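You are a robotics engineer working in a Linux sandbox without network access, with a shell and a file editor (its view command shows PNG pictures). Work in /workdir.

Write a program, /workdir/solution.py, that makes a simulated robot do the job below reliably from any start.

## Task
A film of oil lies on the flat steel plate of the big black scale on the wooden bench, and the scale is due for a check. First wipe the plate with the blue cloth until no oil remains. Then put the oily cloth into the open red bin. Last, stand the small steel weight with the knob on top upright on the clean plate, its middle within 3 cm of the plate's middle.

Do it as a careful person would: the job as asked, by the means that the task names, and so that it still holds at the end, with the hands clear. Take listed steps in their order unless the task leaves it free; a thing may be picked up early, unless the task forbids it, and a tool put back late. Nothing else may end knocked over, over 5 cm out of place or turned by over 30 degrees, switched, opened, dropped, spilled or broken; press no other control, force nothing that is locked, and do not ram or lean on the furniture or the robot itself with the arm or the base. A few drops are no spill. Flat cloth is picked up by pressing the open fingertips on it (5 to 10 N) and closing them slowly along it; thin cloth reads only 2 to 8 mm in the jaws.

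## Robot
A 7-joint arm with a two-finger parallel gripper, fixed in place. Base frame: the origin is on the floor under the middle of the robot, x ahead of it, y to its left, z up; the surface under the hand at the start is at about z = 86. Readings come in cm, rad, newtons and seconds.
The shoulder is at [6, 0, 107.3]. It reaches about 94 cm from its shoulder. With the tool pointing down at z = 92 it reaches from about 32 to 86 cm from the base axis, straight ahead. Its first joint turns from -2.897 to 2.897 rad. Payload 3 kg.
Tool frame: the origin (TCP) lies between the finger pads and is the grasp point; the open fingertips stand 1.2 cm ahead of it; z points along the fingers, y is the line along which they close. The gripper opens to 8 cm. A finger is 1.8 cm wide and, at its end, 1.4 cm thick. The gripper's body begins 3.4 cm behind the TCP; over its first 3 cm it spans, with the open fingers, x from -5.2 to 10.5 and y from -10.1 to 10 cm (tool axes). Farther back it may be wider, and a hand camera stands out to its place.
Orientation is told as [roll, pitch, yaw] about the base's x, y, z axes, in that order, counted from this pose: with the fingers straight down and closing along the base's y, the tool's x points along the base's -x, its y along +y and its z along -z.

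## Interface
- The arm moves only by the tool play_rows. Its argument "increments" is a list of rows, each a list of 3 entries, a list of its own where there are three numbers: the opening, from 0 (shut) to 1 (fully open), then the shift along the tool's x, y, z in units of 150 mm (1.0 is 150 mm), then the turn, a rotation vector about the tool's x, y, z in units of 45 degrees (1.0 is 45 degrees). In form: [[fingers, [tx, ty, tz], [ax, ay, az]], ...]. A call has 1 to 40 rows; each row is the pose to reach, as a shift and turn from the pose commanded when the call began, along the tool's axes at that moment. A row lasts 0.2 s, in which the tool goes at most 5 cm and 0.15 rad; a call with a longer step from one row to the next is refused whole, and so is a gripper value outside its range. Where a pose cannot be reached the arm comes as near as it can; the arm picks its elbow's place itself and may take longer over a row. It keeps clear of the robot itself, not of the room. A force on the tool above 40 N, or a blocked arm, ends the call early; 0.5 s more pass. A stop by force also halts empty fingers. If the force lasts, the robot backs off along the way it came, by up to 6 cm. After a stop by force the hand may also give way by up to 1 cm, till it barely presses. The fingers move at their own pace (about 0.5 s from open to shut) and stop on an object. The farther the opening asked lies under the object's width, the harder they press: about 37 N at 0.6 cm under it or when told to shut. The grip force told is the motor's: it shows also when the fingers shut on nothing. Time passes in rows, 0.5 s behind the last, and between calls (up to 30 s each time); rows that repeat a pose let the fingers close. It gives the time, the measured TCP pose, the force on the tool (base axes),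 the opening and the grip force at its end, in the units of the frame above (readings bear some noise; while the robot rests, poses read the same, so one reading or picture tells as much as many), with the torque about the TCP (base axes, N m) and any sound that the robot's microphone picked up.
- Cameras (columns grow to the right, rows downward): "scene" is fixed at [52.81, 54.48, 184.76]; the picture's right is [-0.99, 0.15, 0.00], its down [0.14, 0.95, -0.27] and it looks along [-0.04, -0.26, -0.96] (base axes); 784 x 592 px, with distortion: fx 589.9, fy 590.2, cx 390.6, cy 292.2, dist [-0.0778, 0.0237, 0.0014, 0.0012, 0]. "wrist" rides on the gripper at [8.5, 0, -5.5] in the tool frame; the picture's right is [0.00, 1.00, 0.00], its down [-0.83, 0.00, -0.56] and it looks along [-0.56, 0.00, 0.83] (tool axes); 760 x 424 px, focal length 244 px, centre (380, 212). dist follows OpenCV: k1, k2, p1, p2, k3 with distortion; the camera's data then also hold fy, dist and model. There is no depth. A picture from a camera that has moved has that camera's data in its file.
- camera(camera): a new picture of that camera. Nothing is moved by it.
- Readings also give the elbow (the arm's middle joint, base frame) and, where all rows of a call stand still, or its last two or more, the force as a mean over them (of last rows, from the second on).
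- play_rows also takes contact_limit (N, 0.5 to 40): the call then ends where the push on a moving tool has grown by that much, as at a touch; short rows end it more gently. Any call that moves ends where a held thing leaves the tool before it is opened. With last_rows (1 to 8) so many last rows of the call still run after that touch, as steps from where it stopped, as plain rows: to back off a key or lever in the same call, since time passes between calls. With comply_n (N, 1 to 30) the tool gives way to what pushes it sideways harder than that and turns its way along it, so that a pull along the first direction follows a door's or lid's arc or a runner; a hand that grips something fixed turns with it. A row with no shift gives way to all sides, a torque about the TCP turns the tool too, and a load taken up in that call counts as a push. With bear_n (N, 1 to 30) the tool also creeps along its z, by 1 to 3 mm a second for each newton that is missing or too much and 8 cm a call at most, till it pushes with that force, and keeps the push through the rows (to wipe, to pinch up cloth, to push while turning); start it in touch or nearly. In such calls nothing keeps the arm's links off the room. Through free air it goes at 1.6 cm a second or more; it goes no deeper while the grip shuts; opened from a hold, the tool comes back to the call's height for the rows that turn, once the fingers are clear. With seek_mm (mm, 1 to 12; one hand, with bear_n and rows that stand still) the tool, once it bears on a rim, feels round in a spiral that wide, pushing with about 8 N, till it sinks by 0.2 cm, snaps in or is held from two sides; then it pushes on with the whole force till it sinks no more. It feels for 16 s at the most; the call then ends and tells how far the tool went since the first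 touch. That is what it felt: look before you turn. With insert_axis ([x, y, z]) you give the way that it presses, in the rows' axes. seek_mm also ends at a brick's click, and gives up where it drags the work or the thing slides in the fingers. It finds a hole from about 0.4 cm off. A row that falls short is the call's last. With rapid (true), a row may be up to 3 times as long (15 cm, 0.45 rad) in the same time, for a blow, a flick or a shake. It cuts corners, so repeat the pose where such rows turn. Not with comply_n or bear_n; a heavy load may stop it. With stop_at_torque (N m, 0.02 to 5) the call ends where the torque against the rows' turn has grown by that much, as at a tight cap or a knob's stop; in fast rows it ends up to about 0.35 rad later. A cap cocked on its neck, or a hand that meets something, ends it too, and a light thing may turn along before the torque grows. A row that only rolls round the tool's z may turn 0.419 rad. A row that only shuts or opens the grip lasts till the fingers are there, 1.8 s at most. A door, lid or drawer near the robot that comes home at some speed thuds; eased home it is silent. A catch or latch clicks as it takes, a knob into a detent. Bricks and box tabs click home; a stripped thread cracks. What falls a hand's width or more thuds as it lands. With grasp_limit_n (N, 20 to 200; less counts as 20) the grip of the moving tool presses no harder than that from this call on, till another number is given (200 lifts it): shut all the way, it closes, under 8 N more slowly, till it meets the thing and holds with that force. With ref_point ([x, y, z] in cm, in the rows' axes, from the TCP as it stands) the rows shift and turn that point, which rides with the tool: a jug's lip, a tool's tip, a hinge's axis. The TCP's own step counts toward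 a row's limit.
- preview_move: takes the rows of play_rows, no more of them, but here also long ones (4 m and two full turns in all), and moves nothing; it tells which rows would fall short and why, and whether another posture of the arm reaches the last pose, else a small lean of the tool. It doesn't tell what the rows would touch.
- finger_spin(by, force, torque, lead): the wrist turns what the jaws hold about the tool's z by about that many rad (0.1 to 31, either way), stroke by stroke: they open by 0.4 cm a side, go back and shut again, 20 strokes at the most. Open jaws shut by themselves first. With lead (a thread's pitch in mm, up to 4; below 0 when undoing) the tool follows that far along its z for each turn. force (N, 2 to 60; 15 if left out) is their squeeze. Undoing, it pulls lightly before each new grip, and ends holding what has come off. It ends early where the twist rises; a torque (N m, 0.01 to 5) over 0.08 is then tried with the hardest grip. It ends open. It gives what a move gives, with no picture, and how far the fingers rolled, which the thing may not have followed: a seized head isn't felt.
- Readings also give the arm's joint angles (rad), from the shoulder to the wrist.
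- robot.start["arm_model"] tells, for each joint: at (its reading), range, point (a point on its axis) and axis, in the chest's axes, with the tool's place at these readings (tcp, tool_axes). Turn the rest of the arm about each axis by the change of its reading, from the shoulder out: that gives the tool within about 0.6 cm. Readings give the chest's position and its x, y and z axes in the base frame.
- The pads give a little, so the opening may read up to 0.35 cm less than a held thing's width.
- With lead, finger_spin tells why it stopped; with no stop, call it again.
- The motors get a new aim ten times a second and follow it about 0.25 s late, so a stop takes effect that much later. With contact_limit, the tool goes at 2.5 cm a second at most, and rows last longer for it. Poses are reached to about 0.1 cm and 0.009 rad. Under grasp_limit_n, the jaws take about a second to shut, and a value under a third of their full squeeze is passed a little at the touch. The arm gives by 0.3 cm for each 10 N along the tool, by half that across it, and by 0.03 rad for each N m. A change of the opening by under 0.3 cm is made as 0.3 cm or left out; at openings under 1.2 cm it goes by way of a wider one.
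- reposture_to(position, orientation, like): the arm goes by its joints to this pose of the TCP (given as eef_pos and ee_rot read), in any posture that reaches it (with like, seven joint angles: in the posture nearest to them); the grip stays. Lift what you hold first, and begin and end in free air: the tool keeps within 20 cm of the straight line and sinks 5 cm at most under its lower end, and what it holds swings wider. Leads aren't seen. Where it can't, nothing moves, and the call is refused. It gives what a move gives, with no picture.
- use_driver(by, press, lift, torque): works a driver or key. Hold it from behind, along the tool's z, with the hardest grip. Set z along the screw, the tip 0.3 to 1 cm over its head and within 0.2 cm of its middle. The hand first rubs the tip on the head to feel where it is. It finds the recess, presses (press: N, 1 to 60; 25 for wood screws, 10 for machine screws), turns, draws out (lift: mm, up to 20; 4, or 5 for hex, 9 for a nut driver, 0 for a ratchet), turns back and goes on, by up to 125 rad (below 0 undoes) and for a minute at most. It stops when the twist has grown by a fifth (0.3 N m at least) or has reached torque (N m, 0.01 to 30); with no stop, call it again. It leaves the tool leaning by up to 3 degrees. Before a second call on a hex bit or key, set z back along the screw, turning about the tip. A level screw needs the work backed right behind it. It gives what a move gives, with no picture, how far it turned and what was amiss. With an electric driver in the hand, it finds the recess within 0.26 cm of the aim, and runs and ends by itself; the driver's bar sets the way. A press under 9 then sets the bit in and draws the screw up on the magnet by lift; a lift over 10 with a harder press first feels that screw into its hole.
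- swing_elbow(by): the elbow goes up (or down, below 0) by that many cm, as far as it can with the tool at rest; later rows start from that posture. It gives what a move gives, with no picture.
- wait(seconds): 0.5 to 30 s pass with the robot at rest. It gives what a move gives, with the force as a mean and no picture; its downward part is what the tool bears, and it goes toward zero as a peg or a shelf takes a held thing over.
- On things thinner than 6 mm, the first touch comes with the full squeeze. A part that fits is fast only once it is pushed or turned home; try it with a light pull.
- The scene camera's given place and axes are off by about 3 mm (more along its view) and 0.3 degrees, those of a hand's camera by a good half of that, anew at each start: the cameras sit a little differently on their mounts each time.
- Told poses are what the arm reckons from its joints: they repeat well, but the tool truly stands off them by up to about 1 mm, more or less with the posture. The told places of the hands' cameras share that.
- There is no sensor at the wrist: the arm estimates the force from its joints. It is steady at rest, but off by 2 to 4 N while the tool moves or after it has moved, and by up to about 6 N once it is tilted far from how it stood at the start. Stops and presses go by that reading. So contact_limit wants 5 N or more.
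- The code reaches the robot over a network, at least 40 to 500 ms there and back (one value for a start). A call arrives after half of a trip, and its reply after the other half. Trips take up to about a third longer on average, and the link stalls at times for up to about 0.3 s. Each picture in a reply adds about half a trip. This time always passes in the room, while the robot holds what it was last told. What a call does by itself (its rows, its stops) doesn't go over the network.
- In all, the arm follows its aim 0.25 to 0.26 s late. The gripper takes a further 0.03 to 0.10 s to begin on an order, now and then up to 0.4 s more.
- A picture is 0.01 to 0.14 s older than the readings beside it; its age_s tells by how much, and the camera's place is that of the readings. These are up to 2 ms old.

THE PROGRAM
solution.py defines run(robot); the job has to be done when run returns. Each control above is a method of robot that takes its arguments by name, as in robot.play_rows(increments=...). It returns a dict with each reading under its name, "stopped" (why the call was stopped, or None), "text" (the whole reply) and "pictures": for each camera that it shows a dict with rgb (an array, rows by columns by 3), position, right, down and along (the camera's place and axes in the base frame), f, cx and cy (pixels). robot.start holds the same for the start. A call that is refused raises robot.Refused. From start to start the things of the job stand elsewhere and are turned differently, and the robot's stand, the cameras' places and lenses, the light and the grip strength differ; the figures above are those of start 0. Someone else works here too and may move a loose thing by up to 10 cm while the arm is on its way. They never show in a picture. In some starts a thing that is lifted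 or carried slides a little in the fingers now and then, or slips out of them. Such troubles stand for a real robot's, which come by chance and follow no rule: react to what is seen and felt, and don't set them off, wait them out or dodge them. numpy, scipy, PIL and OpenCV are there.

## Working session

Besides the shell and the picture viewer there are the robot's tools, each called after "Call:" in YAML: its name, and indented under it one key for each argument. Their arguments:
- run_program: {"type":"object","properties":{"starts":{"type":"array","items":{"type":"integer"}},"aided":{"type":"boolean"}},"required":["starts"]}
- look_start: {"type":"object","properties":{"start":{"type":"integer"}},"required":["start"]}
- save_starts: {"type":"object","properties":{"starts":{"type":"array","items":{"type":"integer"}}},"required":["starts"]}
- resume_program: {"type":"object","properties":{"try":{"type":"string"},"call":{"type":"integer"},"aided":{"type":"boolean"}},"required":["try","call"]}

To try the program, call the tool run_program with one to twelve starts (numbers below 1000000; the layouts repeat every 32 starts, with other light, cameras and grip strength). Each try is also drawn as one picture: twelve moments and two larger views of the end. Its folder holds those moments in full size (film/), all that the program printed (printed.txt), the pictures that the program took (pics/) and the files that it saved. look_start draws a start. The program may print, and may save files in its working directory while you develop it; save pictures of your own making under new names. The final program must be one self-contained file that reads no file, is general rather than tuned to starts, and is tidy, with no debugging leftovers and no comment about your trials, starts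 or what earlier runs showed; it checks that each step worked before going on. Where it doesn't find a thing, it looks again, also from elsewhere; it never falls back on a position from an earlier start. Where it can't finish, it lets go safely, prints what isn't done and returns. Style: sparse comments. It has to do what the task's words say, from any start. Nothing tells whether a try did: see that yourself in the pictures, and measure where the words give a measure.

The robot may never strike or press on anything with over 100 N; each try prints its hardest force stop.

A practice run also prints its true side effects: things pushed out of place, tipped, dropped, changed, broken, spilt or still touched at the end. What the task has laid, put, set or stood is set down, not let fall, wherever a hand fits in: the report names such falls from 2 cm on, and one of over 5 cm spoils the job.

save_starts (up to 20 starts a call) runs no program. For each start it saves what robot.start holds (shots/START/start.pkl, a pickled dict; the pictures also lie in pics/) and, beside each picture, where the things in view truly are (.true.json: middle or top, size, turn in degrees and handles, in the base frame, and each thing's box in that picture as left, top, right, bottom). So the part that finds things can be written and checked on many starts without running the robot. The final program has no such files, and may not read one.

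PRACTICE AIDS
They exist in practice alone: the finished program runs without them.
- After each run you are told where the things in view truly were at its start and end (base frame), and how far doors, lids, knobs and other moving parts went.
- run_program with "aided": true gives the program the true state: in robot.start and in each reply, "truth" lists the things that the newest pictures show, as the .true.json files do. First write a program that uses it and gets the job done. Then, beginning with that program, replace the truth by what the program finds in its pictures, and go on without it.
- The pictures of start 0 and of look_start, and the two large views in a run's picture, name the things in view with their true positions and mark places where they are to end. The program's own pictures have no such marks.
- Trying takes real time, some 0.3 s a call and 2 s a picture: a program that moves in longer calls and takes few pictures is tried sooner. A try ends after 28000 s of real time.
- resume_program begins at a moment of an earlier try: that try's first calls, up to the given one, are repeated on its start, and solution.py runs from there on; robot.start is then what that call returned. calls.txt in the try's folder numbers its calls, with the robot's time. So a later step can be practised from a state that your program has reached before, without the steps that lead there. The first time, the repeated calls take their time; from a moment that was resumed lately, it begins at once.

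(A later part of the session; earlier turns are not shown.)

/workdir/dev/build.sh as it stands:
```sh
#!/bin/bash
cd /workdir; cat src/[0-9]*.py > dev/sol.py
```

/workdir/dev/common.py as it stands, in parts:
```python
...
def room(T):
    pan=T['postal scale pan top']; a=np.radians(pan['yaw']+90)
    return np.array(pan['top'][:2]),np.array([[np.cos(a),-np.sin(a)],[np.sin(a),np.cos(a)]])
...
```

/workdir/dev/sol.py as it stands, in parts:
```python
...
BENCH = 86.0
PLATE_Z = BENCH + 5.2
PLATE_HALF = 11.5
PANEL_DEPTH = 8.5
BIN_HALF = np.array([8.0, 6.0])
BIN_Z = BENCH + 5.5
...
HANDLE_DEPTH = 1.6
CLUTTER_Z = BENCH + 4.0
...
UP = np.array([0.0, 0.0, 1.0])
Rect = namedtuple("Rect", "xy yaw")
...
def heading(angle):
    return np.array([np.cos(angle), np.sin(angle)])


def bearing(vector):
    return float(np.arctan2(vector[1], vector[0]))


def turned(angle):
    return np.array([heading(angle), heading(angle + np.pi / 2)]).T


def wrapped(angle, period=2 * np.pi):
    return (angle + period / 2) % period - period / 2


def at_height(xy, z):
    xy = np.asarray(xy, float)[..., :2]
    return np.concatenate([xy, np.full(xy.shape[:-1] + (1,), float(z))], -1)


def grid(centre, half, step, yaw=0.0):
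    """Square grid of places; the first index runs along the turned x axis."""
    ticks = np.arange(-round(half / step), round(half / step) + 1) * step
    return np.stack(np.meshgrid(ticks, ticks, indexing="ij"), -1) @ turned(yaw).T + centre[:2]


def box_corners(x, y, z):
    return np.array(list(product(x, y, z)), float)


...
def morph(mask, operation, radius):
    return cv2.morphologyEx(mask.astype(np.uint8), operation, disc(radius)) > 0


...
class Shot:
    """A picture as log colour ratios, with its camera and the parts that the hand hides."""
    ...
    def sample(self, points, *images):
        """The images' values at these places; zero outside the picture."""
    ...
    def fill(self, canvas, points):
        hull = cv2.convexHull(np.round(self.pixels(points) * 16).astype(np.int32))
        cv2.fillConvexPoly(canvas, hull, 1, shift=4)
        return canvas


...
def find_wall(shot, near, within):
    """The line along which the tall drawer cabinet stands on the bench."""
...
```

View /workdir/out/a.png

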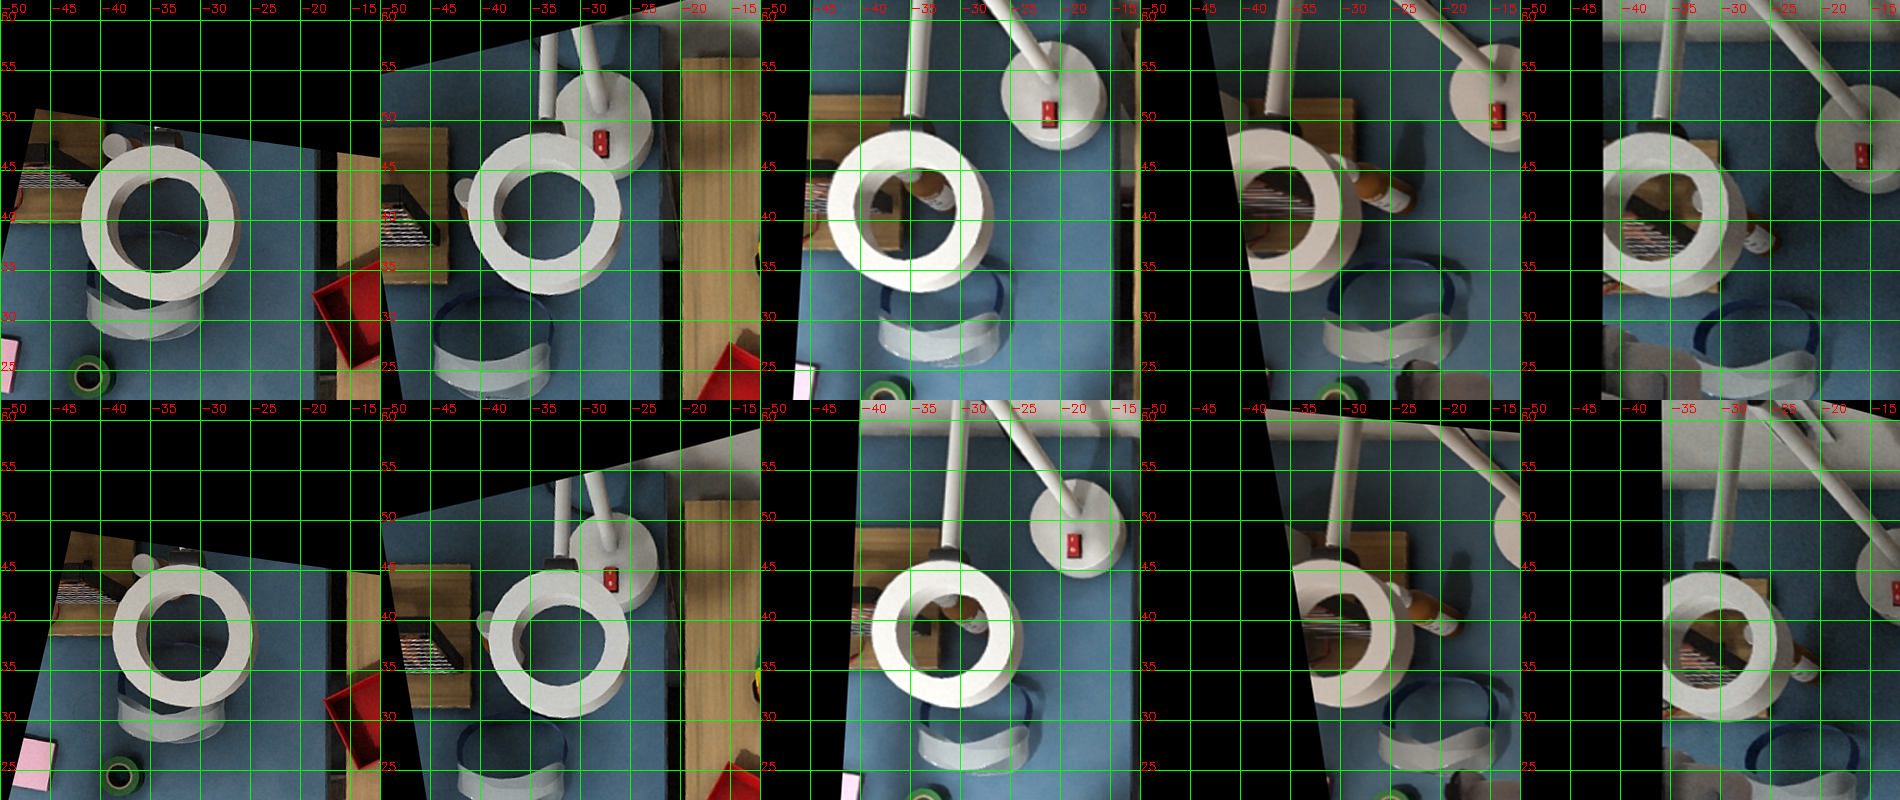

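```bash
cd /workdir/src; cat > 40_arm.py <<'E'

# ---------------------------------------------------------------- moving

# A pose is (x, y, z, yaw, lean x, lean y); the lean is the way the fingers point, times its angle.
FINGERS_DOWN = np.diag([-1.0, 1.0, -1.0])


def pose_of(position, yaw, lean=(0.0, 0.0)):
    return np.r_[position, yaw, lean]


def pitched(position, yaw, pitch):
    """The tool turned about its closing line; a positive pitch lowers the camera."""
    return pose_of(position, yaw, pitch * heading(yaw))


def rotation_of(pose):
    pose = np.asarray(pose, float)
    zero = np.zeros_like(pose[..., 0])
    lean = Rotation.from_rotvec(np.stack([pose[..., 5], -pose[..., 4], zero], -1))
    yaw = Rotation.from_rotvec(np.stack([zero, zero, pose[..., 3]], -1))
    return (lean * yaw).as_matrix() @ FINGERS_DOWN


def shifted(pose, by):
    return pose + np.r_[by, 0, 0, 0]


def raised(pose, z):
    return np.r_[pose[:2], z, pose[3:]]


def drawn_back(pose, by):
    return shifted(pose, -by * rotation_of(pose)[:, 2])


class Arm:
    def __init__(self, robot):
        self.robot = robot
        self.state = robot.start
        self.opening = float(np.clip(self.gap / 8, 0, 1))
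        model = robot.start["arm_model"]
        shoulder, elbow, wrist = (np.array(model["point"][k]) for k in (1, 3, 5))
        self.shoulder = shoulder + robot.start["chest position"]
        self.upper_arm = np.linalg.norm(elbow - shoulder)
        self.length = self.upper_arm + np.linalg.norm(wrist - elbow)
        offset = np.array(model["tool_axes"]) @ (wrist - model["tcp"])
        self.wrist_back, self.wrist_aside = -offset[2], np.hypot(*offset[:2])
        self.roll_range = model["range"][6]

    @property
    def position(self):
        return np.array(self.state["eef_pos"], float)

    @property
    def rotation(self):
        return Rotation.from_euler("xyz", self.state["ee_rot"]).as_matrix() @ FINGERS_DOWN

    @property
    def gap(self):
        return self.state["finger_gap"]

    @property
    def pose(self):
        fingers = self.rotation[:, 2]
        lean = np.arccos(np.clip(-fingers[2], -1, 1)) * heading(bearing(fingers))
        upright = rotation_of(pose_of([0, 0, 0], 0, lean)) @ FINGERS_DOWN
        yaw = bearing(-(upright.T @ self.rotation)[:, 0])
        rough = self.facing(self.position) - self.state["joint angles"][6]
        return pose_of(self.position, rough + wrapped(yaw - rough), lean)

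    def facing(self, place):
        return bearing(place[:2] - self.shoulder[:2])

    def within_roll(self, yaw, place):
        """The same yaw, counted so that it lies nearest to the middle of the last joint's range."""
        middle = self.facing(place) - np.mean(self.roll_range)
        return middle + wrapped(yaw - middle)

    def rows(self, poses, step, turn):
        position, rotation, last = self.position, self.rotation, self.pose
        rows = []
        for pose in poses:
            change = pose - last
            count = max(1, int(np.ceil(max(np.linalg.norm(change[:3]) / step,
                                           (abs(change[3]) + np.linalg.norm(change[4:])) / turn))))
            for between in np.linspace(last, pose, count + 1)[1:]:
                shift = rotation.T @ (between[:3] - position) / 15
                spin = Rotation.from_matrix(rotation.T @ rotation_of(between)).as_rotvec() / (np.pi / 4)
                rows.append((between, [self.opening, shift.tolist(), spin.tolist()]))
            last = pose
        return rows

    def play(self, rows, **options):
        self.state = self.robot.play_rows(increments=rows, **options)
        trace(self, options)
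        return self.state["stopped"]

    def follow(self, poses, step=4.0, turn=0.13, **options):
        """Go through the poses in turn; returns why the arm stopped early, if it did."""
        for k, _ in enumerate(poses):
            rows = self.rows(poses[:k + 1], step, turn)
            if len(rows) > 39:
                part = poses[:k] or [rows[37][0]]
                return (self.follow(part, step, turn, **options)
                        or self.follow(poses[k:], step, turn, **options))
        return self.play([row for _, row in rows + rows[-1:]], **options)

    def reaches(self, poses):
        rows = [row for _, row in self.rows(poses, 12, 0.5)]
        try:
            text = self.robot.preview_move(increments=rows)["text"]
        except self.robot.Refused:
            return False
        print("preview", text)
        return "every row is in reach" in text

    def set_fingers(self, *gaps, **options):
        self.opening = gaps[-1] / 8
        return self.play([[gap / 8, [0, 0, 0], [0, 0, 0]] for gap in gaps], **options)

    def look(self, camera="wrist"):
        picture = self.robot.camera(camera=camera)["pictures"][camera]
        return Shot(picture, (self.position, self.rotation, self.gap) if camera == "wrist" else None)

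E
cat > 50_room.py <<'E'

# ---------------------------------------------------------------- keeping clear

def finger_points(gap):
    parts = []
    for side in (-1, 1):
        parts += [box_corners((-0.9, 0.9), side * (gap / 2 + np.array([0, 1.4])), (1.2, -0.6)),
                  box_corners((-1.2, 1.2), side * (gap / 2 + np.array([1.0, 2.6])), (-2.3,))]
    return np.vstack(parts)


def body_points():
    """The gripper's body, the box on its one side, the camera on the other, and the last link."""
    across = np.linspace(-10.2, 10.2, 15)
    camera = [(x, y, z) for x, z in ((9.6, -4.9), (11.1, -6.8), (7.9, -6.2), (6.5, -7.5), (4.5, -8.3))
              for y in (-1.8, 1.8)]
    link = [np.r_[4.6 * heading(a), z] for a in np.arange(8) * np.pi / 4 for z in (-11, -20, -29)]
    return np.vstack([box_corners((-1.9, 1.9), across, (-3.4,)),
                      box_corners((-3.0, 3.0), across[::2], (-7.5, -12.0)),
                      box_corners((-5.3, -4.0, -3.0), (-1.8, 0, 1.8), (-4.4, -8.2)),
                      box_corners((-3.7, 3.7), (-9.0,), (-11.0, -15.0)), camera, link])


def rect_distance(points, rect, half, offset=0.0):
    """Signed distance in plan from a rectangle, whose middle lies offset along the yaw."""
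    beyond = abs((points[..., :2] - rect.xy) @ turned(rect.yaw) - [offset, 0]) - half
    return np.linalg.norm(np.maximum(beyond, 0), axis=-1) + np.minimum(beyond.max(-1), 0)


def prism_distance(aside, above):
    return np.hypot(np.maximum(aside, 0), np.maximum(above, 0)) + np.minimum(np.maximum(aside, above), 0)


class Room:
    """What is known to stand on the bench, and how well poses of the hand keep off it."""

    def __init__(self, arm):
        self.arm = arm
        self.plate = self.bin = self.wall = self.weight = self.clutter = None
        self.body = body_points()

    def panel_distance(self, points):
        return rect_distance(points, self.plate, (PLATE_HALF + PANEL_DEPTH / 2, PLATE_HALF + 1),
                             0.5 - PANEL_DEPTH / 2)

    def ground(self, places):
        height = np.where(self.panel_distance(places) < 0, BENCH + 3.4, BENCH)
        return np.where(rect_distance(places, self.plate, PLATE_HALF) < 0, PLATE_Z, height)

    def map_clutter(self, centre, shots, covered):
        """Low things may stand wherever no picture shows wood or the thing to be picked up."""
        places = grid(centre, 30, 0.5)
        free = np.zeros(places.shape[:2], bool)
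        for shot in shots:
            free |= shot.sample(at_height(places, BENCH), shot.wood | covered(shot)) > 0.5
        free |= self.panel_distance(places) < 1.5
        if self.bin:
            free |= rect_distance(places, self.bin, BIN_HALF) < 1.5
        if self.wall:
            free |= (places - self.wall.xy) @ self.wall.normal < 1.5
        free = morph(free, cv2.MORPH_CLOSE, 2)
        self.clutter = (places[0, 0], 0.5 * ndimage.distance_transform_edt(free))

    def wall_distance(self, points):
        if self.wall is None:
            return np.full(points.shape[:-1], 99.0)
        return (points[..., :2] - self.wall.xy) @ self.wall.normal - HANDLE_DEPTH

    def thing_distance(self, points, with_weight):
        z = points[..., 2]
        gaps = [z - BENCH,
                prism_distance(rect_distance(points, self.plate, PLATE_HALF), z - PLATE_Z),
                prism_distance(self.panel_distance(points), z - BENCH - 3.8)]
        if self.bin:
            gaps.append(prism_distance(abs(rect_distance(points, self.bin, BIN_HALF) + 0.2) - 0.3, z - BIN_Z))
        if self.weight and with_weight:
            middle = self.weight.foot + 2.6 * self.weight.axis
            gaps.append(prism_distance(np.linalg.norm(points[..., :2] - middle[:2], axis=-1) - 1.6,
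                                       z - middle[2] - 2.8))
        if self.clutter:
            corner, distance = self.clutter
            cells = np.moveaxis((points[..., :2] - corner) / 0.5, -1, 0)
            aside = ndimage.map_coordinates(distance, cells, order=1, cval=9.0)
            gaps.append(prism_distance(aside, z - CLUTTER_Z) + 0.5)
        return np.min(gaps, 0)

    def rate(self, poses, gap, with_weight=False, support=None):
        """A cost for each pose and its least clearance. The fingertips may touch the support."""
        arm, poses = self.arm, np.atleast_2d(poses)
        rotations = rotation_of(poses)
        fingers, body = (np.einsum("nij,pj->npi", rotations, points) + poses[:, None, :3]
                         for points in (finger_points(gap), self.body))
        if support is not None:
            fingers[..., 2] = np.maximum(fingers[..., 2], np.reshape(support, (-1, 1)) + 2.0)

        along = rotations[:, :, 2]
        flange = poses[:, :3] - arm.wrist_back * along
        to_shoulder = arm.shoulder - flange
        back = to_shoulder - np.sum(to_shoulder * along, -1, keepdims=True) * along
        back /= np.linalg.norm(back, axis=-1, keepdims=True)
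        wrist = flange + arm.wrist_aside * back
        span = np.linalg.norm(wrist - arm.shoulder, axis=-1)
        roll = np.arctan2(np.sum(np.cross(back, rotations[:, :, 0]) * along, -1),
                          np.sum(back * rotations[:, :, 0], -1))
        roll_spare = np.ptp(arm.roll_range) / 2 - abs(wrapped(roll - np.mean(arm.roll_range)))
        joint = wrist[:, None] + np.cross(along, back)[:, None] * np.array([-8, 0, 8])[:, None]

        terms = [(self.thing_distance(fingers, with_weight).min(1), 0.5),
                 (self.thing_distance(body, with_weight).min(1), 0.7),
                 (self.thing_distance(joint, with_weight).min(1) - 6, 1.5),
                 (self.wall_distance(fingers).min(1) + 0.3, 0.7),
                 (self.wall_distance(body).min(1), 1.5),
                 (self.wall_distance(joint).min(1) - 6, 1.5),
                 (arm.length - span, 0.7), (span - 26, 3.0), (10 * roll_spare - 1.5, 2.0)]
        cost = sum(np.exp(np.minimum(-spare / scale, 30)) for spare, scale in terms)
        return cost + 0.02 * roll ** 2, np.min([spare for spare, _ in terms], 0)

E
cat > ../dev/aid1.py <<'E'
import pickle
LOG=[]
def trace(arm,options):
    s=arm.state; LOG.append(dict(kind='move',t=s['time_s'],q=s['joint angles'],p=s['eef_pos'],rot=s['ee_rot'],gap=s['finger_gap']))
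    print(s['time_s'],np.round(arm.pose,2).tolist(),'F',s['force'],'gap',s['finger_gap'],s['gripper_force'],'q',s['joint angles'],options or '',s['stopped'] or '')
def run(robot):
    arm=Arm(robot); room=Room(arm); T={}
    def snap(c='wrist'):
        r=robot.camera(camera=c); tr=r['truth']; tr=tr['things'] if isinstance(tr,dict) else tr
        T.update({t['name']:t for t in tr})
        hand=(arm.position,arm.rotation,arm.gap) if c=='wrist' else None
        LOG.append(dict(kind='pic',pic=r['pictures'][c],hand=hand,truth=dict(T),seen=[t['name'] for t in tr]))
        return Shot(r['pictures'][c],hand)
    try:
        sc=snap('scene'); snap()
        pan=T['postal scale pan top']; room.plate=Rect(np.array(pan['top'][:2]),np.radians(pan['yaw']+90))
        b=T['reject bin']; room.bin=Rect(np.array(b['centre'][:2]),np.radians(b['yaw']))
        w=np.array(T['check weight']['centre']); w[2]=BENCH
        arm.opening=.7
        yaw=room.plate.yaw+.5*wrapped(arm.facing(w)-room.plate.yaw)
        arm.follow([pitched(at_height(w[:2]-20*heading(yaw),110),yaw,0.1)]); s1=snap()
        w=np.array(T['check weight']['centre']); w[2]=BENCH
        arm.follow([pitched(at_height(w[:2]-9*heading(yaw),100),yaw,0.25)]); s2=snap()
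        w=np.array(T['check weight']['centre']); w[2]=BENCH
        room.wall=find_wall(s2,w,40) or find_wall(s1,w,40)
        print('wall',room.wall and ((room.wall.xy-room.plate.xy)@turned(room.plate.yaw),np.degrees(bearing(-room.wall.normal)-room.plate.yaw)))
        def covered(shot): return shot.blue|morph(shot.fill(np.zeros(shot.wood.shape,np.uint8),w+box_corners((-2,2),(-2,2),(0,6))),cv2.MORPH_DILATE,2)
        room.map_clutter(w,[sc,s1,s2],covered)
        C=[];extra=[]
        for y,p,h,d in product(np.radians(np.arange(-180,180,5)),np.radians(np.arange(-50,46,5)),(2.6,3.0,3.4),(0,.35)):
            C.append(pitched(w+np.r_[-d*np.sign(p)*heading(y),h],arm.within_roll(y,w),p)); extra.append(.1*p*p+.15*(h-2.6)+.4*d)
        C=np.array(C); cost,cl=room.rate(C,5.6,support=BENCH); cost+=extra
        for k in np.argsort(cost)[:12]:
            g=C[k]; print('cand',np.round(g,2),round(cost[k],2),round(cl[k],2))
            if arm.reaches([drawn_back(g,7),g]): break
        arm.follow([drawn_back(g,7)]); snap()
        arm.follow([drawn_back(g,7)]); 
        arm.follow([g],step=.8,contact_limit=8); snap('scene')
        arm.set_fingers(3.4,0,0); snap()
        up=raised(drawn_back(g,4),PLATE_Z+g[2]-BENCH+2.5)
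        pitch=g[4:]@heading(g[3]); foot=arm.rotation.T@(w-arm.position)
        C=np.array([pitched(np.zeros(3),arm.within_roll(y,room.plate.xy),pitch) for y in np.radians(np.arange(-180,180,10))])
        C[:,:3]=at_height(room.plate.xy,PLATE_Z)-rotation_of(C)@foot
        cost,cl=room.rate(C,5.6,support=PLATE_Z); cost+=.03*(C[:,3]-g[3])**2
        for k in np.argsort(cost)[:12]:
            d=C[k]; print('put',np.round(d,2),round(cost[k],2),round(cl[k],2))
            if arm.reaches([up,shifted(d,2.5*UP),d]): break
        if arm.follow([drawn_back(g,2),up],step=1.5) or arm.follow([shifted(d,2.5*UP)],step=2.5) or arm.follow([shifted(d,-1*UP)],step=.3,contact_limit=5) is None: print('LOST')
        arm.set_fingers(3.4,5.6,5.6)
        arm.follow([drawn_back(arm.pose,7)],step=2); snap()
        arm.follow([pitched(at_height(room.plate.xy-4*heading(room.plate.yaw),108),room.plate.yaw,0)]); snap()
    finally:
        pickle.dump(LOG,open('log.pkl','wb'))
E
cd ..; dev/build.sh; cat dev/sol.py dev/aid1.py > solution.py
```

```text
(no output)
```

Call:
run_program:
  starts: [14,9,30]
  aided: true

```text
start 14: the program ran to its end; ended at 23 s after 21 calls; force stops 0; side effects: check weight tipped; check weight was dropped, not set down; check weight was let fall 5 cm into its place; picture: runs/008_start14/film.png
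truly, at the start (base frame, cm): microfiber cloth middle [58.2, 50.8, 86.1], its own corners [[48.4, 61.1, 86.2], [47.9, 41.6, 86.1], [67.1, 40.9, 86.1], [68.1, 60.5, 86.1]], 100% lying open; reject bin middle [38.7, 53.4, 88.7], turned 98.0 degrees; check weight middle [83.8, 45.9, 88.7], turned -146.0 degrees; postal scale pan top top [51.6, 21.0, 91.2], turned -90.0 degrees; postal scale power switch middle [36.1, 30.4, 89.2], turned to -9.0 degrees (shut -9.0, open 9.0); magnifier lamp head middle [19.0, 60.4, 120.7], turned to 0.1 degrees (shut -45.0, open 45.0); postal scale pan middle [51.6, 21.0, 90.9], slid to 0.0 (shut -0.1, open 0.9); postal scale middle [48.1, 20.5, 87.7], turned -90.0 degrees; postal scale tare button middle [36.3, 11.8, 89.1], slid to -0.0 (shut 0.0, open 0.2); color fan deck purple leaf middle [50.2, 67.3, 89.1], turned to 42.0 degrees (shut -80.0, open 80.0)
truly, at the end (base frame, cm): microfiber cloth middle [58.2, 50.8, 86.1], its own corners [[48.4, 61.1, 86.2], [47.9, 41.6, 86.1], [67.1, 40.9, 86.1], [68.1, 60.5, 86.1]], 100% lying open; reject bin middle [38.7, 53.4, 88.7], turned 98.0 degrees; check weight middle [83.3, 39.9, 87.4], turned -162.0 degrees; postal scale pan top top [51.6, 21.0, 91.2], turned -90.0 degrees; postal scale pan middle [51.6, 21.0, 90.9], slid to 0.0 (shut -0.1, open 0.9); postal scale middle [48.1, 20.5, 87.7], turned -90.0 degrees; postal scale tare button middle [36.3, 11.8, 89.1], slid to -0.0 (shut 0.0, open 0.2); postal scale power switch middle [36.1, 30.4, 89.2], turned to -9.0 degrees (shut -9.0, open 9.0); sensor housing middle [60.0, -10.0, 87.2], turned -107.0 degrees; insert press ram middle [85.0, 2.0, 113.6], slid to -0.0 (shut -0.2, open 7.2); insert press power switch middle [85.6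, 13.5, 90.8], turned to -9.0 degrees (shut -9.0, open 9.0); insert press sliding jig middle [82.7, 2.0, 88.2], slid to 0.0 (shut 0.0, open 10.0)
truly, parts that move: postal scale power switch turns from -9 (shut) to 9 (open) degrees: -9 at the start, -9 to -9 on the way, -9 at the end; magnifier lamp head turns from -45 (shut) to 45 (open) degrees: 0.1 at the start, 0.1 to 0.1 on the way, 0.1 at the end; postal scale pan slides from -1 (shut) to 9 (open) mm: 0 at the start, 0 to 0 on the way, 0 at the end; postal scale tare button slides from 0 (shut) to 2 (open) mm: -0 at the start, -0 to -0 on the way, -0 at the end; color fan deck purple leaf turns from -80 (shut) to 80 (open) degrees: 42 at the start, 42 to 42 on the way, 42 at the end; hardware cabinet magnets drawer slides from 0 (shut) to 125 (open) mm: 0 at the start, 0 to 0 on the way, 0 at the end; hardware cabinet inserts drawer slides from 0 (shut) to 125 (open) mm: 0 at the start, 0 to 0 on the way, 0 at the end; hardware cabinet knobs drawer slides from 0 (shut) to 125 (open) mm: 0 at the start, 0 to 0 on the way, 0 at the end
2.9 [64.54, 40.61, 109.9, 0.26, 0.1, 0.03] F [-1.0, 0.6, 0.2] gap 5.6 0.1 q [0.654, 0.457, -0.051, 1.384, -0.012, 1.208, 0.347]  
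4.7 [75.02, 43.59, 100.1, 0.27, 0.24, 0.07] F [0.4, -0.5, -1.8] gap 5.6 0.0 q [0.614, 0.843, -0.063, 1.045, -0.033, 1.014, 0.323]  
wall (array([36.08155394, 24.70769788]), np.float64(-0.09440198059467755))
cand [8.345e+01 4.587e+01 8.940e+01 9.000e-02 7.000e-01 6.000e-02] 1.63 0.68
preview every row is in reach
7.8 [79.08, 45.42, 94.78, 0.09, 0.69, 0.06] F [-1.7, -0.8, -0.1] gap 5.6 0.1 q [0.801, 0.951, -0.339, 1.201, -0.23, 0.431, 0.777]  
9.0 [78.98, 45.5, 94.75, 0.09, 0.69, 0.06] F [-1.0, -0.4, -1.0] gap 5.6 0.0 q [0.803, 0.949, -0.34, 1.204, -0.232, 0.431, 0.778]  
12.7 [83.42, 45.86, 89.42, 0.09, 0.69, 0.06] F [-1.6, 0.0, -0.3] gap 5.6 0.1 q [0.684, 1.271, -0.286, 0.738, -0.182, 0.557, 0.719] {'contact_limit': 8} 
14.4 [83.42, 45.83, 89.39, 0.09, 0.7, 0.06] F [-1.1, -0.8, -0.5] gap 2.72 24.1 q [0.688, 1.265, -0.291, 0.75, -0.183, 0.546, 0.726]  
put [51.25 21.15 94.59 -0.52  0.6  -0.35] 0.39 0.97
preview every row is in reach
16.9 [80.87, 45.69, 97.11, 0.08, 0.69, 0.06] F [-0.7, -0.1, -0.3] gap 0.0 19.0 q [0.759, 0.99, -0.311, 1.061, -0.209, 0.524, 0.735]  stopped in row 8: the held thing left the tool; the commanded pose is now the measured one
LOST
18.3 [80.87, 45.7, 97.12, 0.08, 0.69, 0.06] F [-0.7, -0.2, -0.2] gap 5.6 0.1 q [0.759, 0.99, -0.311, 1.061, -0.209, 0.524, 0.735]  
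19.9 [76.38, 45.33, 102.5, 0.08, 0.69, 0.06] F [-1.2, 0.5, -0.6] gap 5.6 0.1 q [0.857, 0.759, -0.356, 1.335, -0.258, 0.496, 0.778]  
23.0 [47.59, 20.99, 108.0, 0.0, 0.0, 0.0] F [-0.4, 1.3, -1.9] gap 5.6 0.1 q [0.77, -0.264, -0.286, 2.327, -0.084, 1.066, 0.532]

start 9: the program ran to its end; ended at 35 s after 23 calls; force stops 0; side effects: none; picture: runs/008_start9/film.png
truly, at the start (base frame, cm): microfiber cloth middle [48.2, 45.8, 86.1], its own corners [[38.4, 56.1, 86.2], [37.9, 36.6, 86.1], [57.1, 35.9, 86.1], [58.1, 55.5, 86.1]], 100% lying open; reject bin middle [28.7, 45.8, 88.7], turned 12.0 degrees; check weight middle [74.1, 26.3, 88.7], turned 3.0 degrees; postal scale pan top top [41.6, 16.0, 91.2], turned -90.0 degrees; magnifier lamp head middle [9.0, 55.4, 120.7], turned to 0.1 degrees (shut -45.0, open 45.0); postal scale power switch middle [26.1, 25.4, 89.2], turned to -9.0 degrees (shut -9.0, open 9.0); safety goggles middle [-6.0, 53.0, 89.7], turned 0.0 degrees; postal scale tare button middle [26.3, 6.8, 89.1], slid to -0.0 (shut 0.0, open 0.2); insulating tape middle [-15.0, 40.0, 86.9], turned -90.0 degrees; postal scale pan middle [41.6, 16.0, 90.9], slid to 0.0 (shut -0.1, open 0.9); postal scale middle [38.1, 15.5, 87.7], turned -90.0 degrees
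truly, at the end (base frame, cm): microfiber cloth middle [48.2, 45.8, 86.1], its own corners [[38.4, 56.1, 86.2], [37.9, 36.6, 86.1], [57.1, 35.9, 86.1], [58.1, 55.5, 86.1]], 100% lying open; reject bin middle [28.7, 45.8, 88.7], turned 12.0 degrees; check weight middle [41.7, 16.0, 93.9], turned 132.0 degrees; postal scale pan top top [41.6, 16.0, 91.2], turned -90.0 degrees; postal scale pan middle [41.6, 16.0, 90.9], slid to 0.01 (shut -0.1, open 0.9); postal scale middle [38.1, 15.5, 87.7], turned -90.0 degrees; postal scale tare button middle [26.3, 6.8, 89.1], slid to -0.0 (shut 0.0, open 0.2); postal scale power switch middle [26.1, 25.4, 89.2], turned to -9.0 degrees (shut -9.0, open 9.0); sensor housing middle [50.0, -15.0, 87.2], turned -107.0 degrees; insert press ram middle [75.0, -3.0, 113.6], slid to -0.0 (shut -0.2, open 7.2); insert press power switch middle [75.6, 8.5, 90.8], turned to -9.0 degrees (shut -9.0, open 9.0); insert press sliding jig middle [72.7, -3.0, 88.2], slid to 0.0 (shut 0.0, open 10.0)
truly, parts that move: magnifier lamp head turns from -45 (shut) to 45 (open) degrees: 0.1 at the start, 0.1 to 0.1 on the way, 0.1 at the end; postal scale power switch turns from -9 (shut) to 9 (open) degrees: -9 at the start, -9 to -9 on the way, -9 at the end; postal scale tare button slides from 0 (shut) to 2 (open) mm: -0 at the start, -0 to -0 on the way, -0 at the end; postal scale pan slides from -1 (shut) to 9 (open) mm: 0 at the start, 0 to 0.1 on the way, 0.1 at the end; hardware cabinet springs drawer slides from 0 (shut) to 125 (open) mm: 0 at the start, 0 to 0 on the way, 0 at the end; hardware cabinet clips drawer slides from 0 (shut) to 125 (open) mm: 0 at the start, 0 to 0 on the way, 0 at the end; insert press power switch turns from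 -9 (shut) to 9 (open) degrees: -9 at the start, -9 to -9 on the way, -9 at the end; hardware cabinet magnets drawer slides from 0 (shut) to 125 (open) mm: 0 at the start, 0 to 0 on the way, 0 at the end
3.7 [54.44, 22.65, 110.0, 0.19, 0.1, 0.02] F [1.5, -1.8, -0.5] gap 5.59 0.0 q [1.089, -0.136, -0.621, 2.143, -0.126, 1.018, 0.344]  
5.5 [65.27, 24.6, 99.92, 0.18, 0.25, 0.05] F [1.7, 0.9, 1.8] gap 5.59 0.1 q [1.026, 0.309, -0.653, 2.009, 0.211, 0.649, 0.086]  
wall (array([36.3000076, 19.652969 ]), np.float64(0.35319987043903495))
cand [73.75 26.3  89.4   0.    0.61  0.  ] 1.29 0.78
preview every row is in reach
8.4 [69.67, 26.33, 95.23, -0.0, 0.61, 0.01] F [2.3, 0.6, 0.4] gap 5.59 0.0 q [1.105, 0.538, -0.703, 2.054, 0.232, 0.124, 0.347]  
9.6 [69.81, 26.36, 95.14, 0.0, 0.61, -0.0] F [0.8, -0.1, 0.4] gap 5.59 0.1 q [1.11, 0.545, -0.71, 2.049, 0.227, 0.129, 0.351]  
13.3 [73.7, 26.24, 89.35, -0.0, 0.61, -0.01] F [1.3, -2.0, 0.3] gap 5.59 0.1 q [0.922, 0.716, -0.55, 1.89, 0.274, 0.089, 0.323] {'contact_limit': 8} 
14.9 [73.69, 26.24, 89.36, -0.0, 0.61, -0.01] F [0.5, -2.1, 1.9] gap 2.7 23.2 q [0.922, 0.716, -0.552, 1.89, 0.272, 0.089, 0.323]  
put [41.92 15.73 94.56  2.27 -0.39  0.47] 0.35 1.87
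preview every row is in reach
17.6 [71.46, 26.33, 97.07, 0.0, 0.61, -0.0] F [2.4, -3.8, -1.0] gap 2.73 23.0 q [1.079, 0.539, -0.705, 1.986, 0.202, 0.19, 0.351]  
23.6 [42.01, 15.78, 97.11, 2.27, -0.39, 0.47] F [3.3, -0.1, -2.4] gap 2.7 22.7 q [0.597, -0.152, -0.398, 2.519, 0.531, 1.136, -2.375]  
26.3 [41.88, 15.73, 94.59, 2.27, -0.39, 0.47] F [0.7, -1.1, -0.2] gap 2.7 22.9 q [0.6, -0.098, -0.398, 2.536, 0.569, 1.086, -2.428] {'contact_limit': 5} stopped in row 10: the force on the tool changed by as much as was asked; the commanded pose now lies on the row's line, as far along as the tool got
27.9 [41.88, 15.73, 94.59, 2.27, -0.39, 0.47] F [0.9, -0.9, 0.3] gap 5.62 0.2 q [0.6, -0.098, -0.398, 2.536, 0.569, 1.086, -2.428]  
29.5 [44.43, 12.6, 100.3, 2.27, -0.39, 0.47] F [1.3, -1.1, -1.7] gap 5.62 0.1 q [0.545, -0.154, -0.433, 2.423, 0.468, 1.251, -2.379]  
35.2 [37.6, 16.01, 108.0, -0.0, 0.0, -0.0] F [1.2, -2.8, 0.7] gap 5.62 0.0 q [0.18, -0.641, 0.264, 2.634, 0.171, 1.136, 0.323]

start 30: the program ran to its end; ended at 39 s after 23 calls; force stops 0; side effects: none; picture: runs/008_start30/film.png
truly, at the start (base frame, cm): microfiber cloth middle [53.2, 50.8, 86.1], its own corners [[43.4, 61.1, 86.2], [42.9, 41.6, 86.1], [62.1, 40.9, 86.1], [63.1, 60.5, 86.1]], 100% lying open; reject bin middle [32.7, 53.2, 88.7], turned 108.0 degrees; check weight middle [79.3, 23.1, 88.7], turned 100.0 degrees; postal scale pan top top [46.6, 21.0, 91.2], turned -90.0 degrees; insert press lever middle [80.9, -3.8, 124.7], turned to -0.0 degrees (shut 0.0, open 75.0); insert press ram middle [80.0, 2.0, 113.6], slid to -0.0 (shut -0.2, open 7.2); sensor housing middle [55.0, -10.0, 87.2], turned -107.0 degrees; arbor press ram middle [80.0, -27.0, 110.7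], slid to 0.0 (shut -0.2, open 7.2); sensor housing middle [55.0, -17.0, 87.2], turned -101.0 degrees; postal scale pan middle [46.6, 21.0, 90.9], slid to 0.0 (shut -0.1, open 0.9); insert press sliding jig middle [77.7, 2.0, 88.2], slid to 0.0 (shut 0.0, open 10.0); postal scale tare button middle [31.3, 11.8, 89.1], slid to -0.0 (shut 0.0, open 0.2); postal scale middle [43.1, 20.5, 87.7], turned -90.0 degrees; idler wheel middle [55.0, -27.0, 86.8], turned -90.0 degrees; insert press power switch middle [80.6, 13.5, 90.8], turned to -9.0 degrees (shut -9.0, open 9.0)
truly, at the end (base frame, cm): microfiber cloth middle [53.2, 50.8, 86.1], its own corners [[43.4, 61.1, 86.2], [42.9, 41.6, 86.1], [62.1, 40.9, 86.1], [63.1, 60.5, 86.1]], 100% lying open; reject bin middle [32.7, 53.2, 88.7], turned 108.0 degrees; check weight middle [46.6, 21.0, 93.9], turned -160.0 degrees; postal scale pan top top [46.6, 21.0, 91.2], turned -90.0 degrees; postal scale pan middle [46.6, 21.0, 90.9], slid to 0.01 (shut -0.1, open 0.9); postal scale middle [43.1, 20.5, 87.7], turned -90.0 degrees; postal scale tare button middle [31.3, 11.8, 89.1], slid to -0.0 (shut 0.0, open 0.2); postal scale power switch middle [31.1, 30.4, 89.2], turned to -9.0 degrees (shut -9.0, open 9.0); sensor housing middle [55.0, -10.0, 87.2], turned -107.0 degrees; insert press ram middle [80.0, 2.0, 113.6], slid to -0.0 (shut -0.2, open 7.2); insert press power switch middle [80.6, 13.5, 90.8], turned to -9.0 degrees (shut -9.0, open 9.0); insert press sliding jig middle [77.7, 2.0, 88.2], slid to 0.0 (shut 0.0, open 10.0)
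truly, parts that move: insert press lever turns from 0 (shut) to 75 (open) degrees: -0 at the start, -0 to -0 on the way, -0 at the end; insert press ram slides from -2 (shut) to 72 (open) mm: -0 at the start, -0 to -0 on the way, -0 at the end; arbor press ram slides from -2 (shut) to 72 (open) mm: 0 at the start, 0 to 0 on the way, 0 at the end; postal scale pan slides from -1 (shut) to 9 (open) mm: 0 at the start, 0 to 0.1 on the way, 0.1 at the end; insert press sliding jig slides from 0 (shut) to 100 (open) mm: 0 at the start, 0 to 0 on the way, 0 at the end; postal scale tare button slides from 0 (shut) to 2 (open) mm: -0 at the start, -0 to -0 on the way, -0 at the end; insert press power switch turns from -9 (shut) to 9 (open) degrees: -9 at the start, -9 to -9 on the way, -9 at the end; hardware cabinet springs drawer slides from 0 (shut) to 125 (open) mm: 0 at the start, 0 to 0 on the way, 0 at the end
3.4 [59.56, 20.07, 109.95, 0.15, 0.1, 0.02] F [0.8, -1.0, 0.6] gap 5.6 0.0 q [0.175, 0.0, 0.19, 2.019, -0.021, 1.025, 0.222]  
5.9 [70.35, 21.65, 100.06, 0.15, 0.25, 0.04] F [1.0, 0.8, 0.6] gap 5.6 0.0 q [0.185, 0.353, 0.157, 1.857, -0.152, 0.695, 0.281]  
wall (array([35.78885858, 16.96105022]), np.float64(0.9292480743979628))
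cand [78.95 23.1  89.4   0.    0.61  0.  ] 1.7 0.23
preview every row is in reach
9.7 [74.98, 23.17, 95.18, 0.0, 0.61, -0.0] F [-0.1, 0.5, -0.5] gap 5.6 0.0 q [0.454, 0.51, -0.169, 1.881, -0.55, 0.204, 0.834]  
11.6 [74.97, 23.06, 95.1, 0.0, 0.61, -0.0] F [-0.4, 0.0, -0.6] gap 5.6 0.1 q [0.452, 0.51, -0.169, 1.883, -0.55, 0.201, 0.834]  
15.4 [78.86, 23.07, 89.38, -0.01, 0.61, 0.0] F [-0.8, -0.1, -0.5] gap 5.6 0.1 q [0.417, 0.712, -0.157, 1.709, -0.515, 0.166, 0.82] {'contact_limit': 8} 
17.9 [78.89, 23.07, 89.39, -0.0, 0.61, 0.0] F [-1.2, -0.1, 0.0] gap 2.68 42.4 q [0.414, 0.712, -0.154, 1.707, -0.515, 0.168, 0.815]  
put [46.68 20.59 94.59  1.75 -0.11  0.6 ] 0.27 1.9
preview every row is in reach
21.3 [76.66, 23.19, 97.09, -0.0, 0.62, -0.01] F [1.4, 0.4, -4.0] gap 2.68 43.4 q [0.426, 0.517, -0.14, 1.817, -0.503, 0.257, 0.78]  
26.6 [46.71, 20.49, 97.16, 1.75, -0.11, 0.6] F [2.3, 0.4, -1.3] gap 2.68 43.3 q [-0.555, -0.171, 0.843, 2.512, 0.967, 0.946, -2.138]  
29.6 [46.68, 20.58, 94.57, 1.75, -0.11, 0.6] F [0.0, -0.8, 0.6] gap 2.68 42.8 q [-0.546, -0.087, 0.857, 2.527, 0.963, 0.853, -2.162] {'contact_limit': 5} stopped in row 11: the force on the tool changed by as much as was asked; the commanded pose now lies on the row's line, as far along as the tool got
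31.4 [46.67, 20.58, 94.57, 1.74, -0.1, 0.61] F [0.7, -1.0, 1.2] gap 5.6 0.0 q [-0.546, -0.089, 0.855, 2.529, 0.979, 0.853, -2.169]  
33.3 [47.36, 16.61, 100.26, 1.74, -0.1, 0.61] F [2.3, -0.6, 1.3] gap 5.6 0.1 q [-0.574, -0.25, 0.738, 2.496, 0.925, 1.084, -2.155]  
38.7 [42.63, 21.05, 108.03, 0.0, 0.0, -0.0] F [1.2, -0.8, 0.3] gap 5.6 0.1 q [-0.738, -0.887, 1.045, 2.395, 0.75, 1.367, -0.099]
```

```bash
cd /workdir; for d in runs/006* runs/007* runs/008*; do echo $d; cut -c1-260 $d/printed.txt; done
```

```text
runs/006*
runs/007*
runs/008_start14
2.9 [64.54, 40.61, 109.9, 0.26, 0.1, 0.03] F [-1.0, 0.6, 0.2] gap 5.6 0.1 q [0.654, 0.457, -0.051, 1.384, -0.012, 1.208, 0.347]  
4.7 [75.02, 43.59, 100.1, 0.27, 0.24, 0.07] F [0.4, -0.5, -1.8] gap 5.6 0.0 q [0.614, 0.843, -0.063, 1.045, -0.033, 1.014, 0.323]  
wall (array([36.08155394, 24.70769788]), np.float64(-0.09440198059467755))
cand [8.345e+01 4.587e+01 8.940e+01 9.000e-02 7.000e-01 6.000e-02] 1.63 0.68
preview every row is in reach
7.8 [79.08, 45.42, 94.78, 0.09, 0.69, 0.06] F [-1.7, -0.8, -0.1] gap 5.6 0.1 q [0.801, 0.951, -0.339, 1.201, -0.23, 0.431, 0.777]  
9.0 [78.98, 45.5, 94.75, 0.09, 0.69, 0.06] F [-1.0, -0.4, -1.0] gap 5.6 0.0 q [0.803, 0.949, -0.34, 1.204, -0.232, 0.431, 0.778]  
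12.7 [83.42, 45.86, 89.42, 0.09, 0.69, 0.06] F [-1.6, 0.0, -0.3] gap 5.6 0.1 q [0.684, 1.271, -0.286, 0.738, -0.182, 0.557, 0.719] {'contact_limit': 8} 
14.4 [83.42, 45.83, 89.39, 0.09, 0.7, 0.06] F [-1.1, -0.8, -0.5] gap 2.72 24.1 q [0.688, 1.265, -0.291, 0.75, -0.183, 0.546, 0.726]  
put [51.25 21.15 94.59 -0.52  0.6  -0.35] 0.39 0.97
preview every row is in reach
16.9 [80.87, 45.69, 97.11, 0.08, 0.69, 0.06] F [-0.7, -0.1, -0.3] gap 0.0 19.0 q [0.759, 0.99, -0.311, 1.061, -0.209, 0.524, 0.735]  stopped in row 8: the held thing left the tool; the commanded pose is now the measured one
LOST
18.3 [80.87, 45.7, 97.12, 0.08, 0.69, 0.06] F [-0.7, -0.2, -0.2] gap 5.6 0.1 q [0.759, 0.99, -0.311, 1.061, -0.209, 0.524, 0.735]  
19.9 [76.38, 45.33, 102.5, 0.08, 0.69, 0.06] F [-1.2, 0.5, -0.6] gap 5.6 0.1 q [0.857, 0.759, -0.356, 1.335, -0.258, 0.496, 0.778]  
23.0 [47.59, 20.99, 108.0, 0.0, 0.0, 0.0] F [-0.4, 1.3, -1.9] gap 5.6 0.1 q [0.77, -0.264, -0.286, 2.327, -0.084, 1.066, 0.532]  
runs/008_start30
3.4 [59.56, 20.07, 109.95, 0.15, 0.1, 0.02] F [0.8, -1.0, 0.6] gap 5.6 0.0 q [0.175, 0.0, 0.19, 2.019, -0.021, 1.025, 0.222]  
5.9 [70.35, 21.65, 100.06, 0.15, 0.25, 0.04] F [1.0, 0.8, 0.6] gap 5.6 0.0 q [0.185, 0.353, 0.157, 1.857, -0.152, 0.695, 0.281]  
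wall (array([35.78885858, 16.96105022]), np.float64(0.9292480743979628))
cand [78.95 23.1  89.4   0.    0.61  0.  ] 1.7 0.23
preview every row is in reach
9.7 [74.98, 23.17, 95.18, 0.0, 0.61, -0.0] F [-0.1, 0.5, -0.5] gap 5.6 0.0 q [0.454, 0.51, -0.169, 1.881, -0.55, 0.204, 0.834]  
11.6 [74.97, 23.06, 95.1, 0.0, 0.61, -0.0] F [-0.4, 0.0, -0.6] gap 5.6 0.1 q [0.452, 0.51, -0.169, 1.883, -0.55, 0.201, 0.834]  
15.4 [78.86, 23.07, 89.38, -0.01, 0.61, 0.0] F [-0.8, -0.1, -0.5] gap 5.6 0.1 q [0.417, 0.712, -0.157, 1.709, -0.515, 0.166, 0.82] {'contact_limit': 8} 
17.9 [78.89, 23.07, 89.39, -0.0, 0.61, 0.0] F [-1.2, -0.1, 0.0] gap 2.68 42.4 q [0.414, 0.712, -0.154, 1.707, -0.515, 0.168, 0.815]  
put [46.68 20.59 94.59  1.75 -0.11  0.6 ] 0.27 1.9
preview every row is in reach
21.3 [76.66, 23.19, 97.09, -0.0, 0.62, -0.01] F [1.4, 0.4, -4.0] gap 2.68 43.4 q [0.426, 0.517, -0.14, 1.817, -0.503, 0.257, 0.78]  
26.6 [46.71, 20.49, 97.16, 1.75, -0.11, 0.6] F [2.3, 0.4, -1.3] gap 2.68 43.3 q [-0.555, -0.171, 0.843, 2.512, 0.967, 0.946, -2.138]  
29.6 [46.68, 20.58, 94.57, 1.75, -0.11, 0.6] F [0.0, -0.8, 0.6] gap 2.68 42.8 q [-0.546, -0.087, 0.857, 2.527, 0.963, 0.853, -2.162] {'contact_limit': 5} stopped in row 11: the force on the tool changed by as much as was asked; the commanded pose now lies on t
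31.4 [46.67, 20.58, 94.57, 1.74, -0.1, 0.61] F [0.7, -1.0, 1.2] gap 5.6 0.0 q [-0.546, -0.089, 0.855, 2.529, 0.979, 0.853, -2.169]  
33.3 [47.36, 16.61, 100.26, 1.74, -0.1, 0.61] F [2.3, -0.6, 1.3] gap 5.6 0.1 q [-0.574, -0.25, 0.738, 2.496, 0.925, 1.084, -2.155]  
38.7 [42.63, 21.05, 108.03, 0.0, 0.0, -0.0] F [1.2, -0.8, 0.3] gap 5.6 0.1 q [-0.738, -0.887, 1.045, 2.395, 0.75, 1.367, -0.099]  
runs/008_start9
3.7 [54.44, 22.65, 110.0, 0.19, 0.1, 0.02] F [1.5, -1.8, -0.5] gap 5.59 0.0 q [1.089, -0.136, -0.621, 2.143, -0.126, 1.018, 0.344]  
5.5 [65.27, 24.6, 99.92, 0.18, 0.25, 0.05] F [1.7, 0.9, 1.8] gap 5.59 0.1 q [1.026, 0.309, -0.653, 2.009, 0.211, 0.649, 0.086]  
wall (array([36.3000076, 19.652969 ]), np.float64(0.35319987043903495))
cand [73.75 26.3  89.4   0.    0.61  0.  ] 1.29 0.78
preview every row is in reach
8.4 [69.67, 26.33, 95.23, -0.0, 0.61, 0.01] F [2.3, 0.6, 0.4] gap 5.59 0.0 q [1.105, 0.538, -0.703, 2.054, 0.232, 0.124, 0.347]  
9.6 [69.81, 26.36, 95.14, 0.0, 0.61, -0.0] F [0.8, -0.1, 0.4] gap 5.59 0.1 q [1.11, 0.545, -0.71, 2.049, 0.227, 0.129, 0.351]  
13.3 [73.7, 26.24, 89.35, -0.0, 0.61, -0.01] F [1.3, -2.0, 0.3] gap 5.59 0.1 q [0.922, 0.716, -0.55, 1.89, 0.274, 0.089, 0.323] {'contact_limit': 8} 
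14.9 [73.69, 26.24, 89.36, -0.0, 0.61, -0.01] F [0.5, -2.1, 1.9] gap 2.7 23.2 q [0.922, 0.716, -0.552, 1.89, 0.272, 0.089, 0.323]  
put [41.92 15.73 94.56  2.27 -0.39  0.47] 0.35 1.87
preview every row is in reach
17.6 [71.46, 26.33, 97.07, 0.0, 0.61, -0.0] F [2.4, -3.8, -1.0] gap 2.73 23.0 q [1.079, 0.539, -0.705, 1.986, 0.202, 0.19, 0.351]  
23.6 [42.01, 15.78, 97.11, 2.27, -0.39, 0.47] F [3.3, -0.1, -2.4] gap 2.7 22.7 q [0.597, -0.152, -0.398, 2.519, 0.531, 1.136, -2.375]  
26.3 [41.88, 15.73, 94.59, 2.27, -0.39, 0.47] F [0.7, -1.1, -0.2] gap 2.7 22.9 q [0.6, -0.098, -0.398, 2.536, 0.569, 1.086, -2.428] {'contact_limit': 5} stopped in row 10: the force on the tool changed by as much as was asked; the commanded pose now lies on th
27.9 [41.88, 15.73, 94.59, 2.27, -0.39, 0.47] F [0.9, -0.9, 0.3] gap 5.62 0.2 q [0.6, -0.098, -0.398, 2.536, 0.569, 1.086, -2.428]  
29.5 [44.43, 12.6, 100.3, 2.27, -0.39, 0.47] F [1.3, -1.1, -1.7] gap 5.62 0.1 q [0.545, -0.154, -0.433, 2.423, 0.468, 1.251, -2.379]  
35.2 [37.6, 16.01, 108.0, -0.0, 0.0, -0.0] F [1.2, -2.8, 0.7] gap 5.62 0.0 q [0.18, -0.641, 0.264, 2.634, 0.171, 1.136, 0.323]  cut: 'runs/006*/printed.txt': No such file or directory
cut: 'runs/007*/printed.txt': No such file or directory
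```

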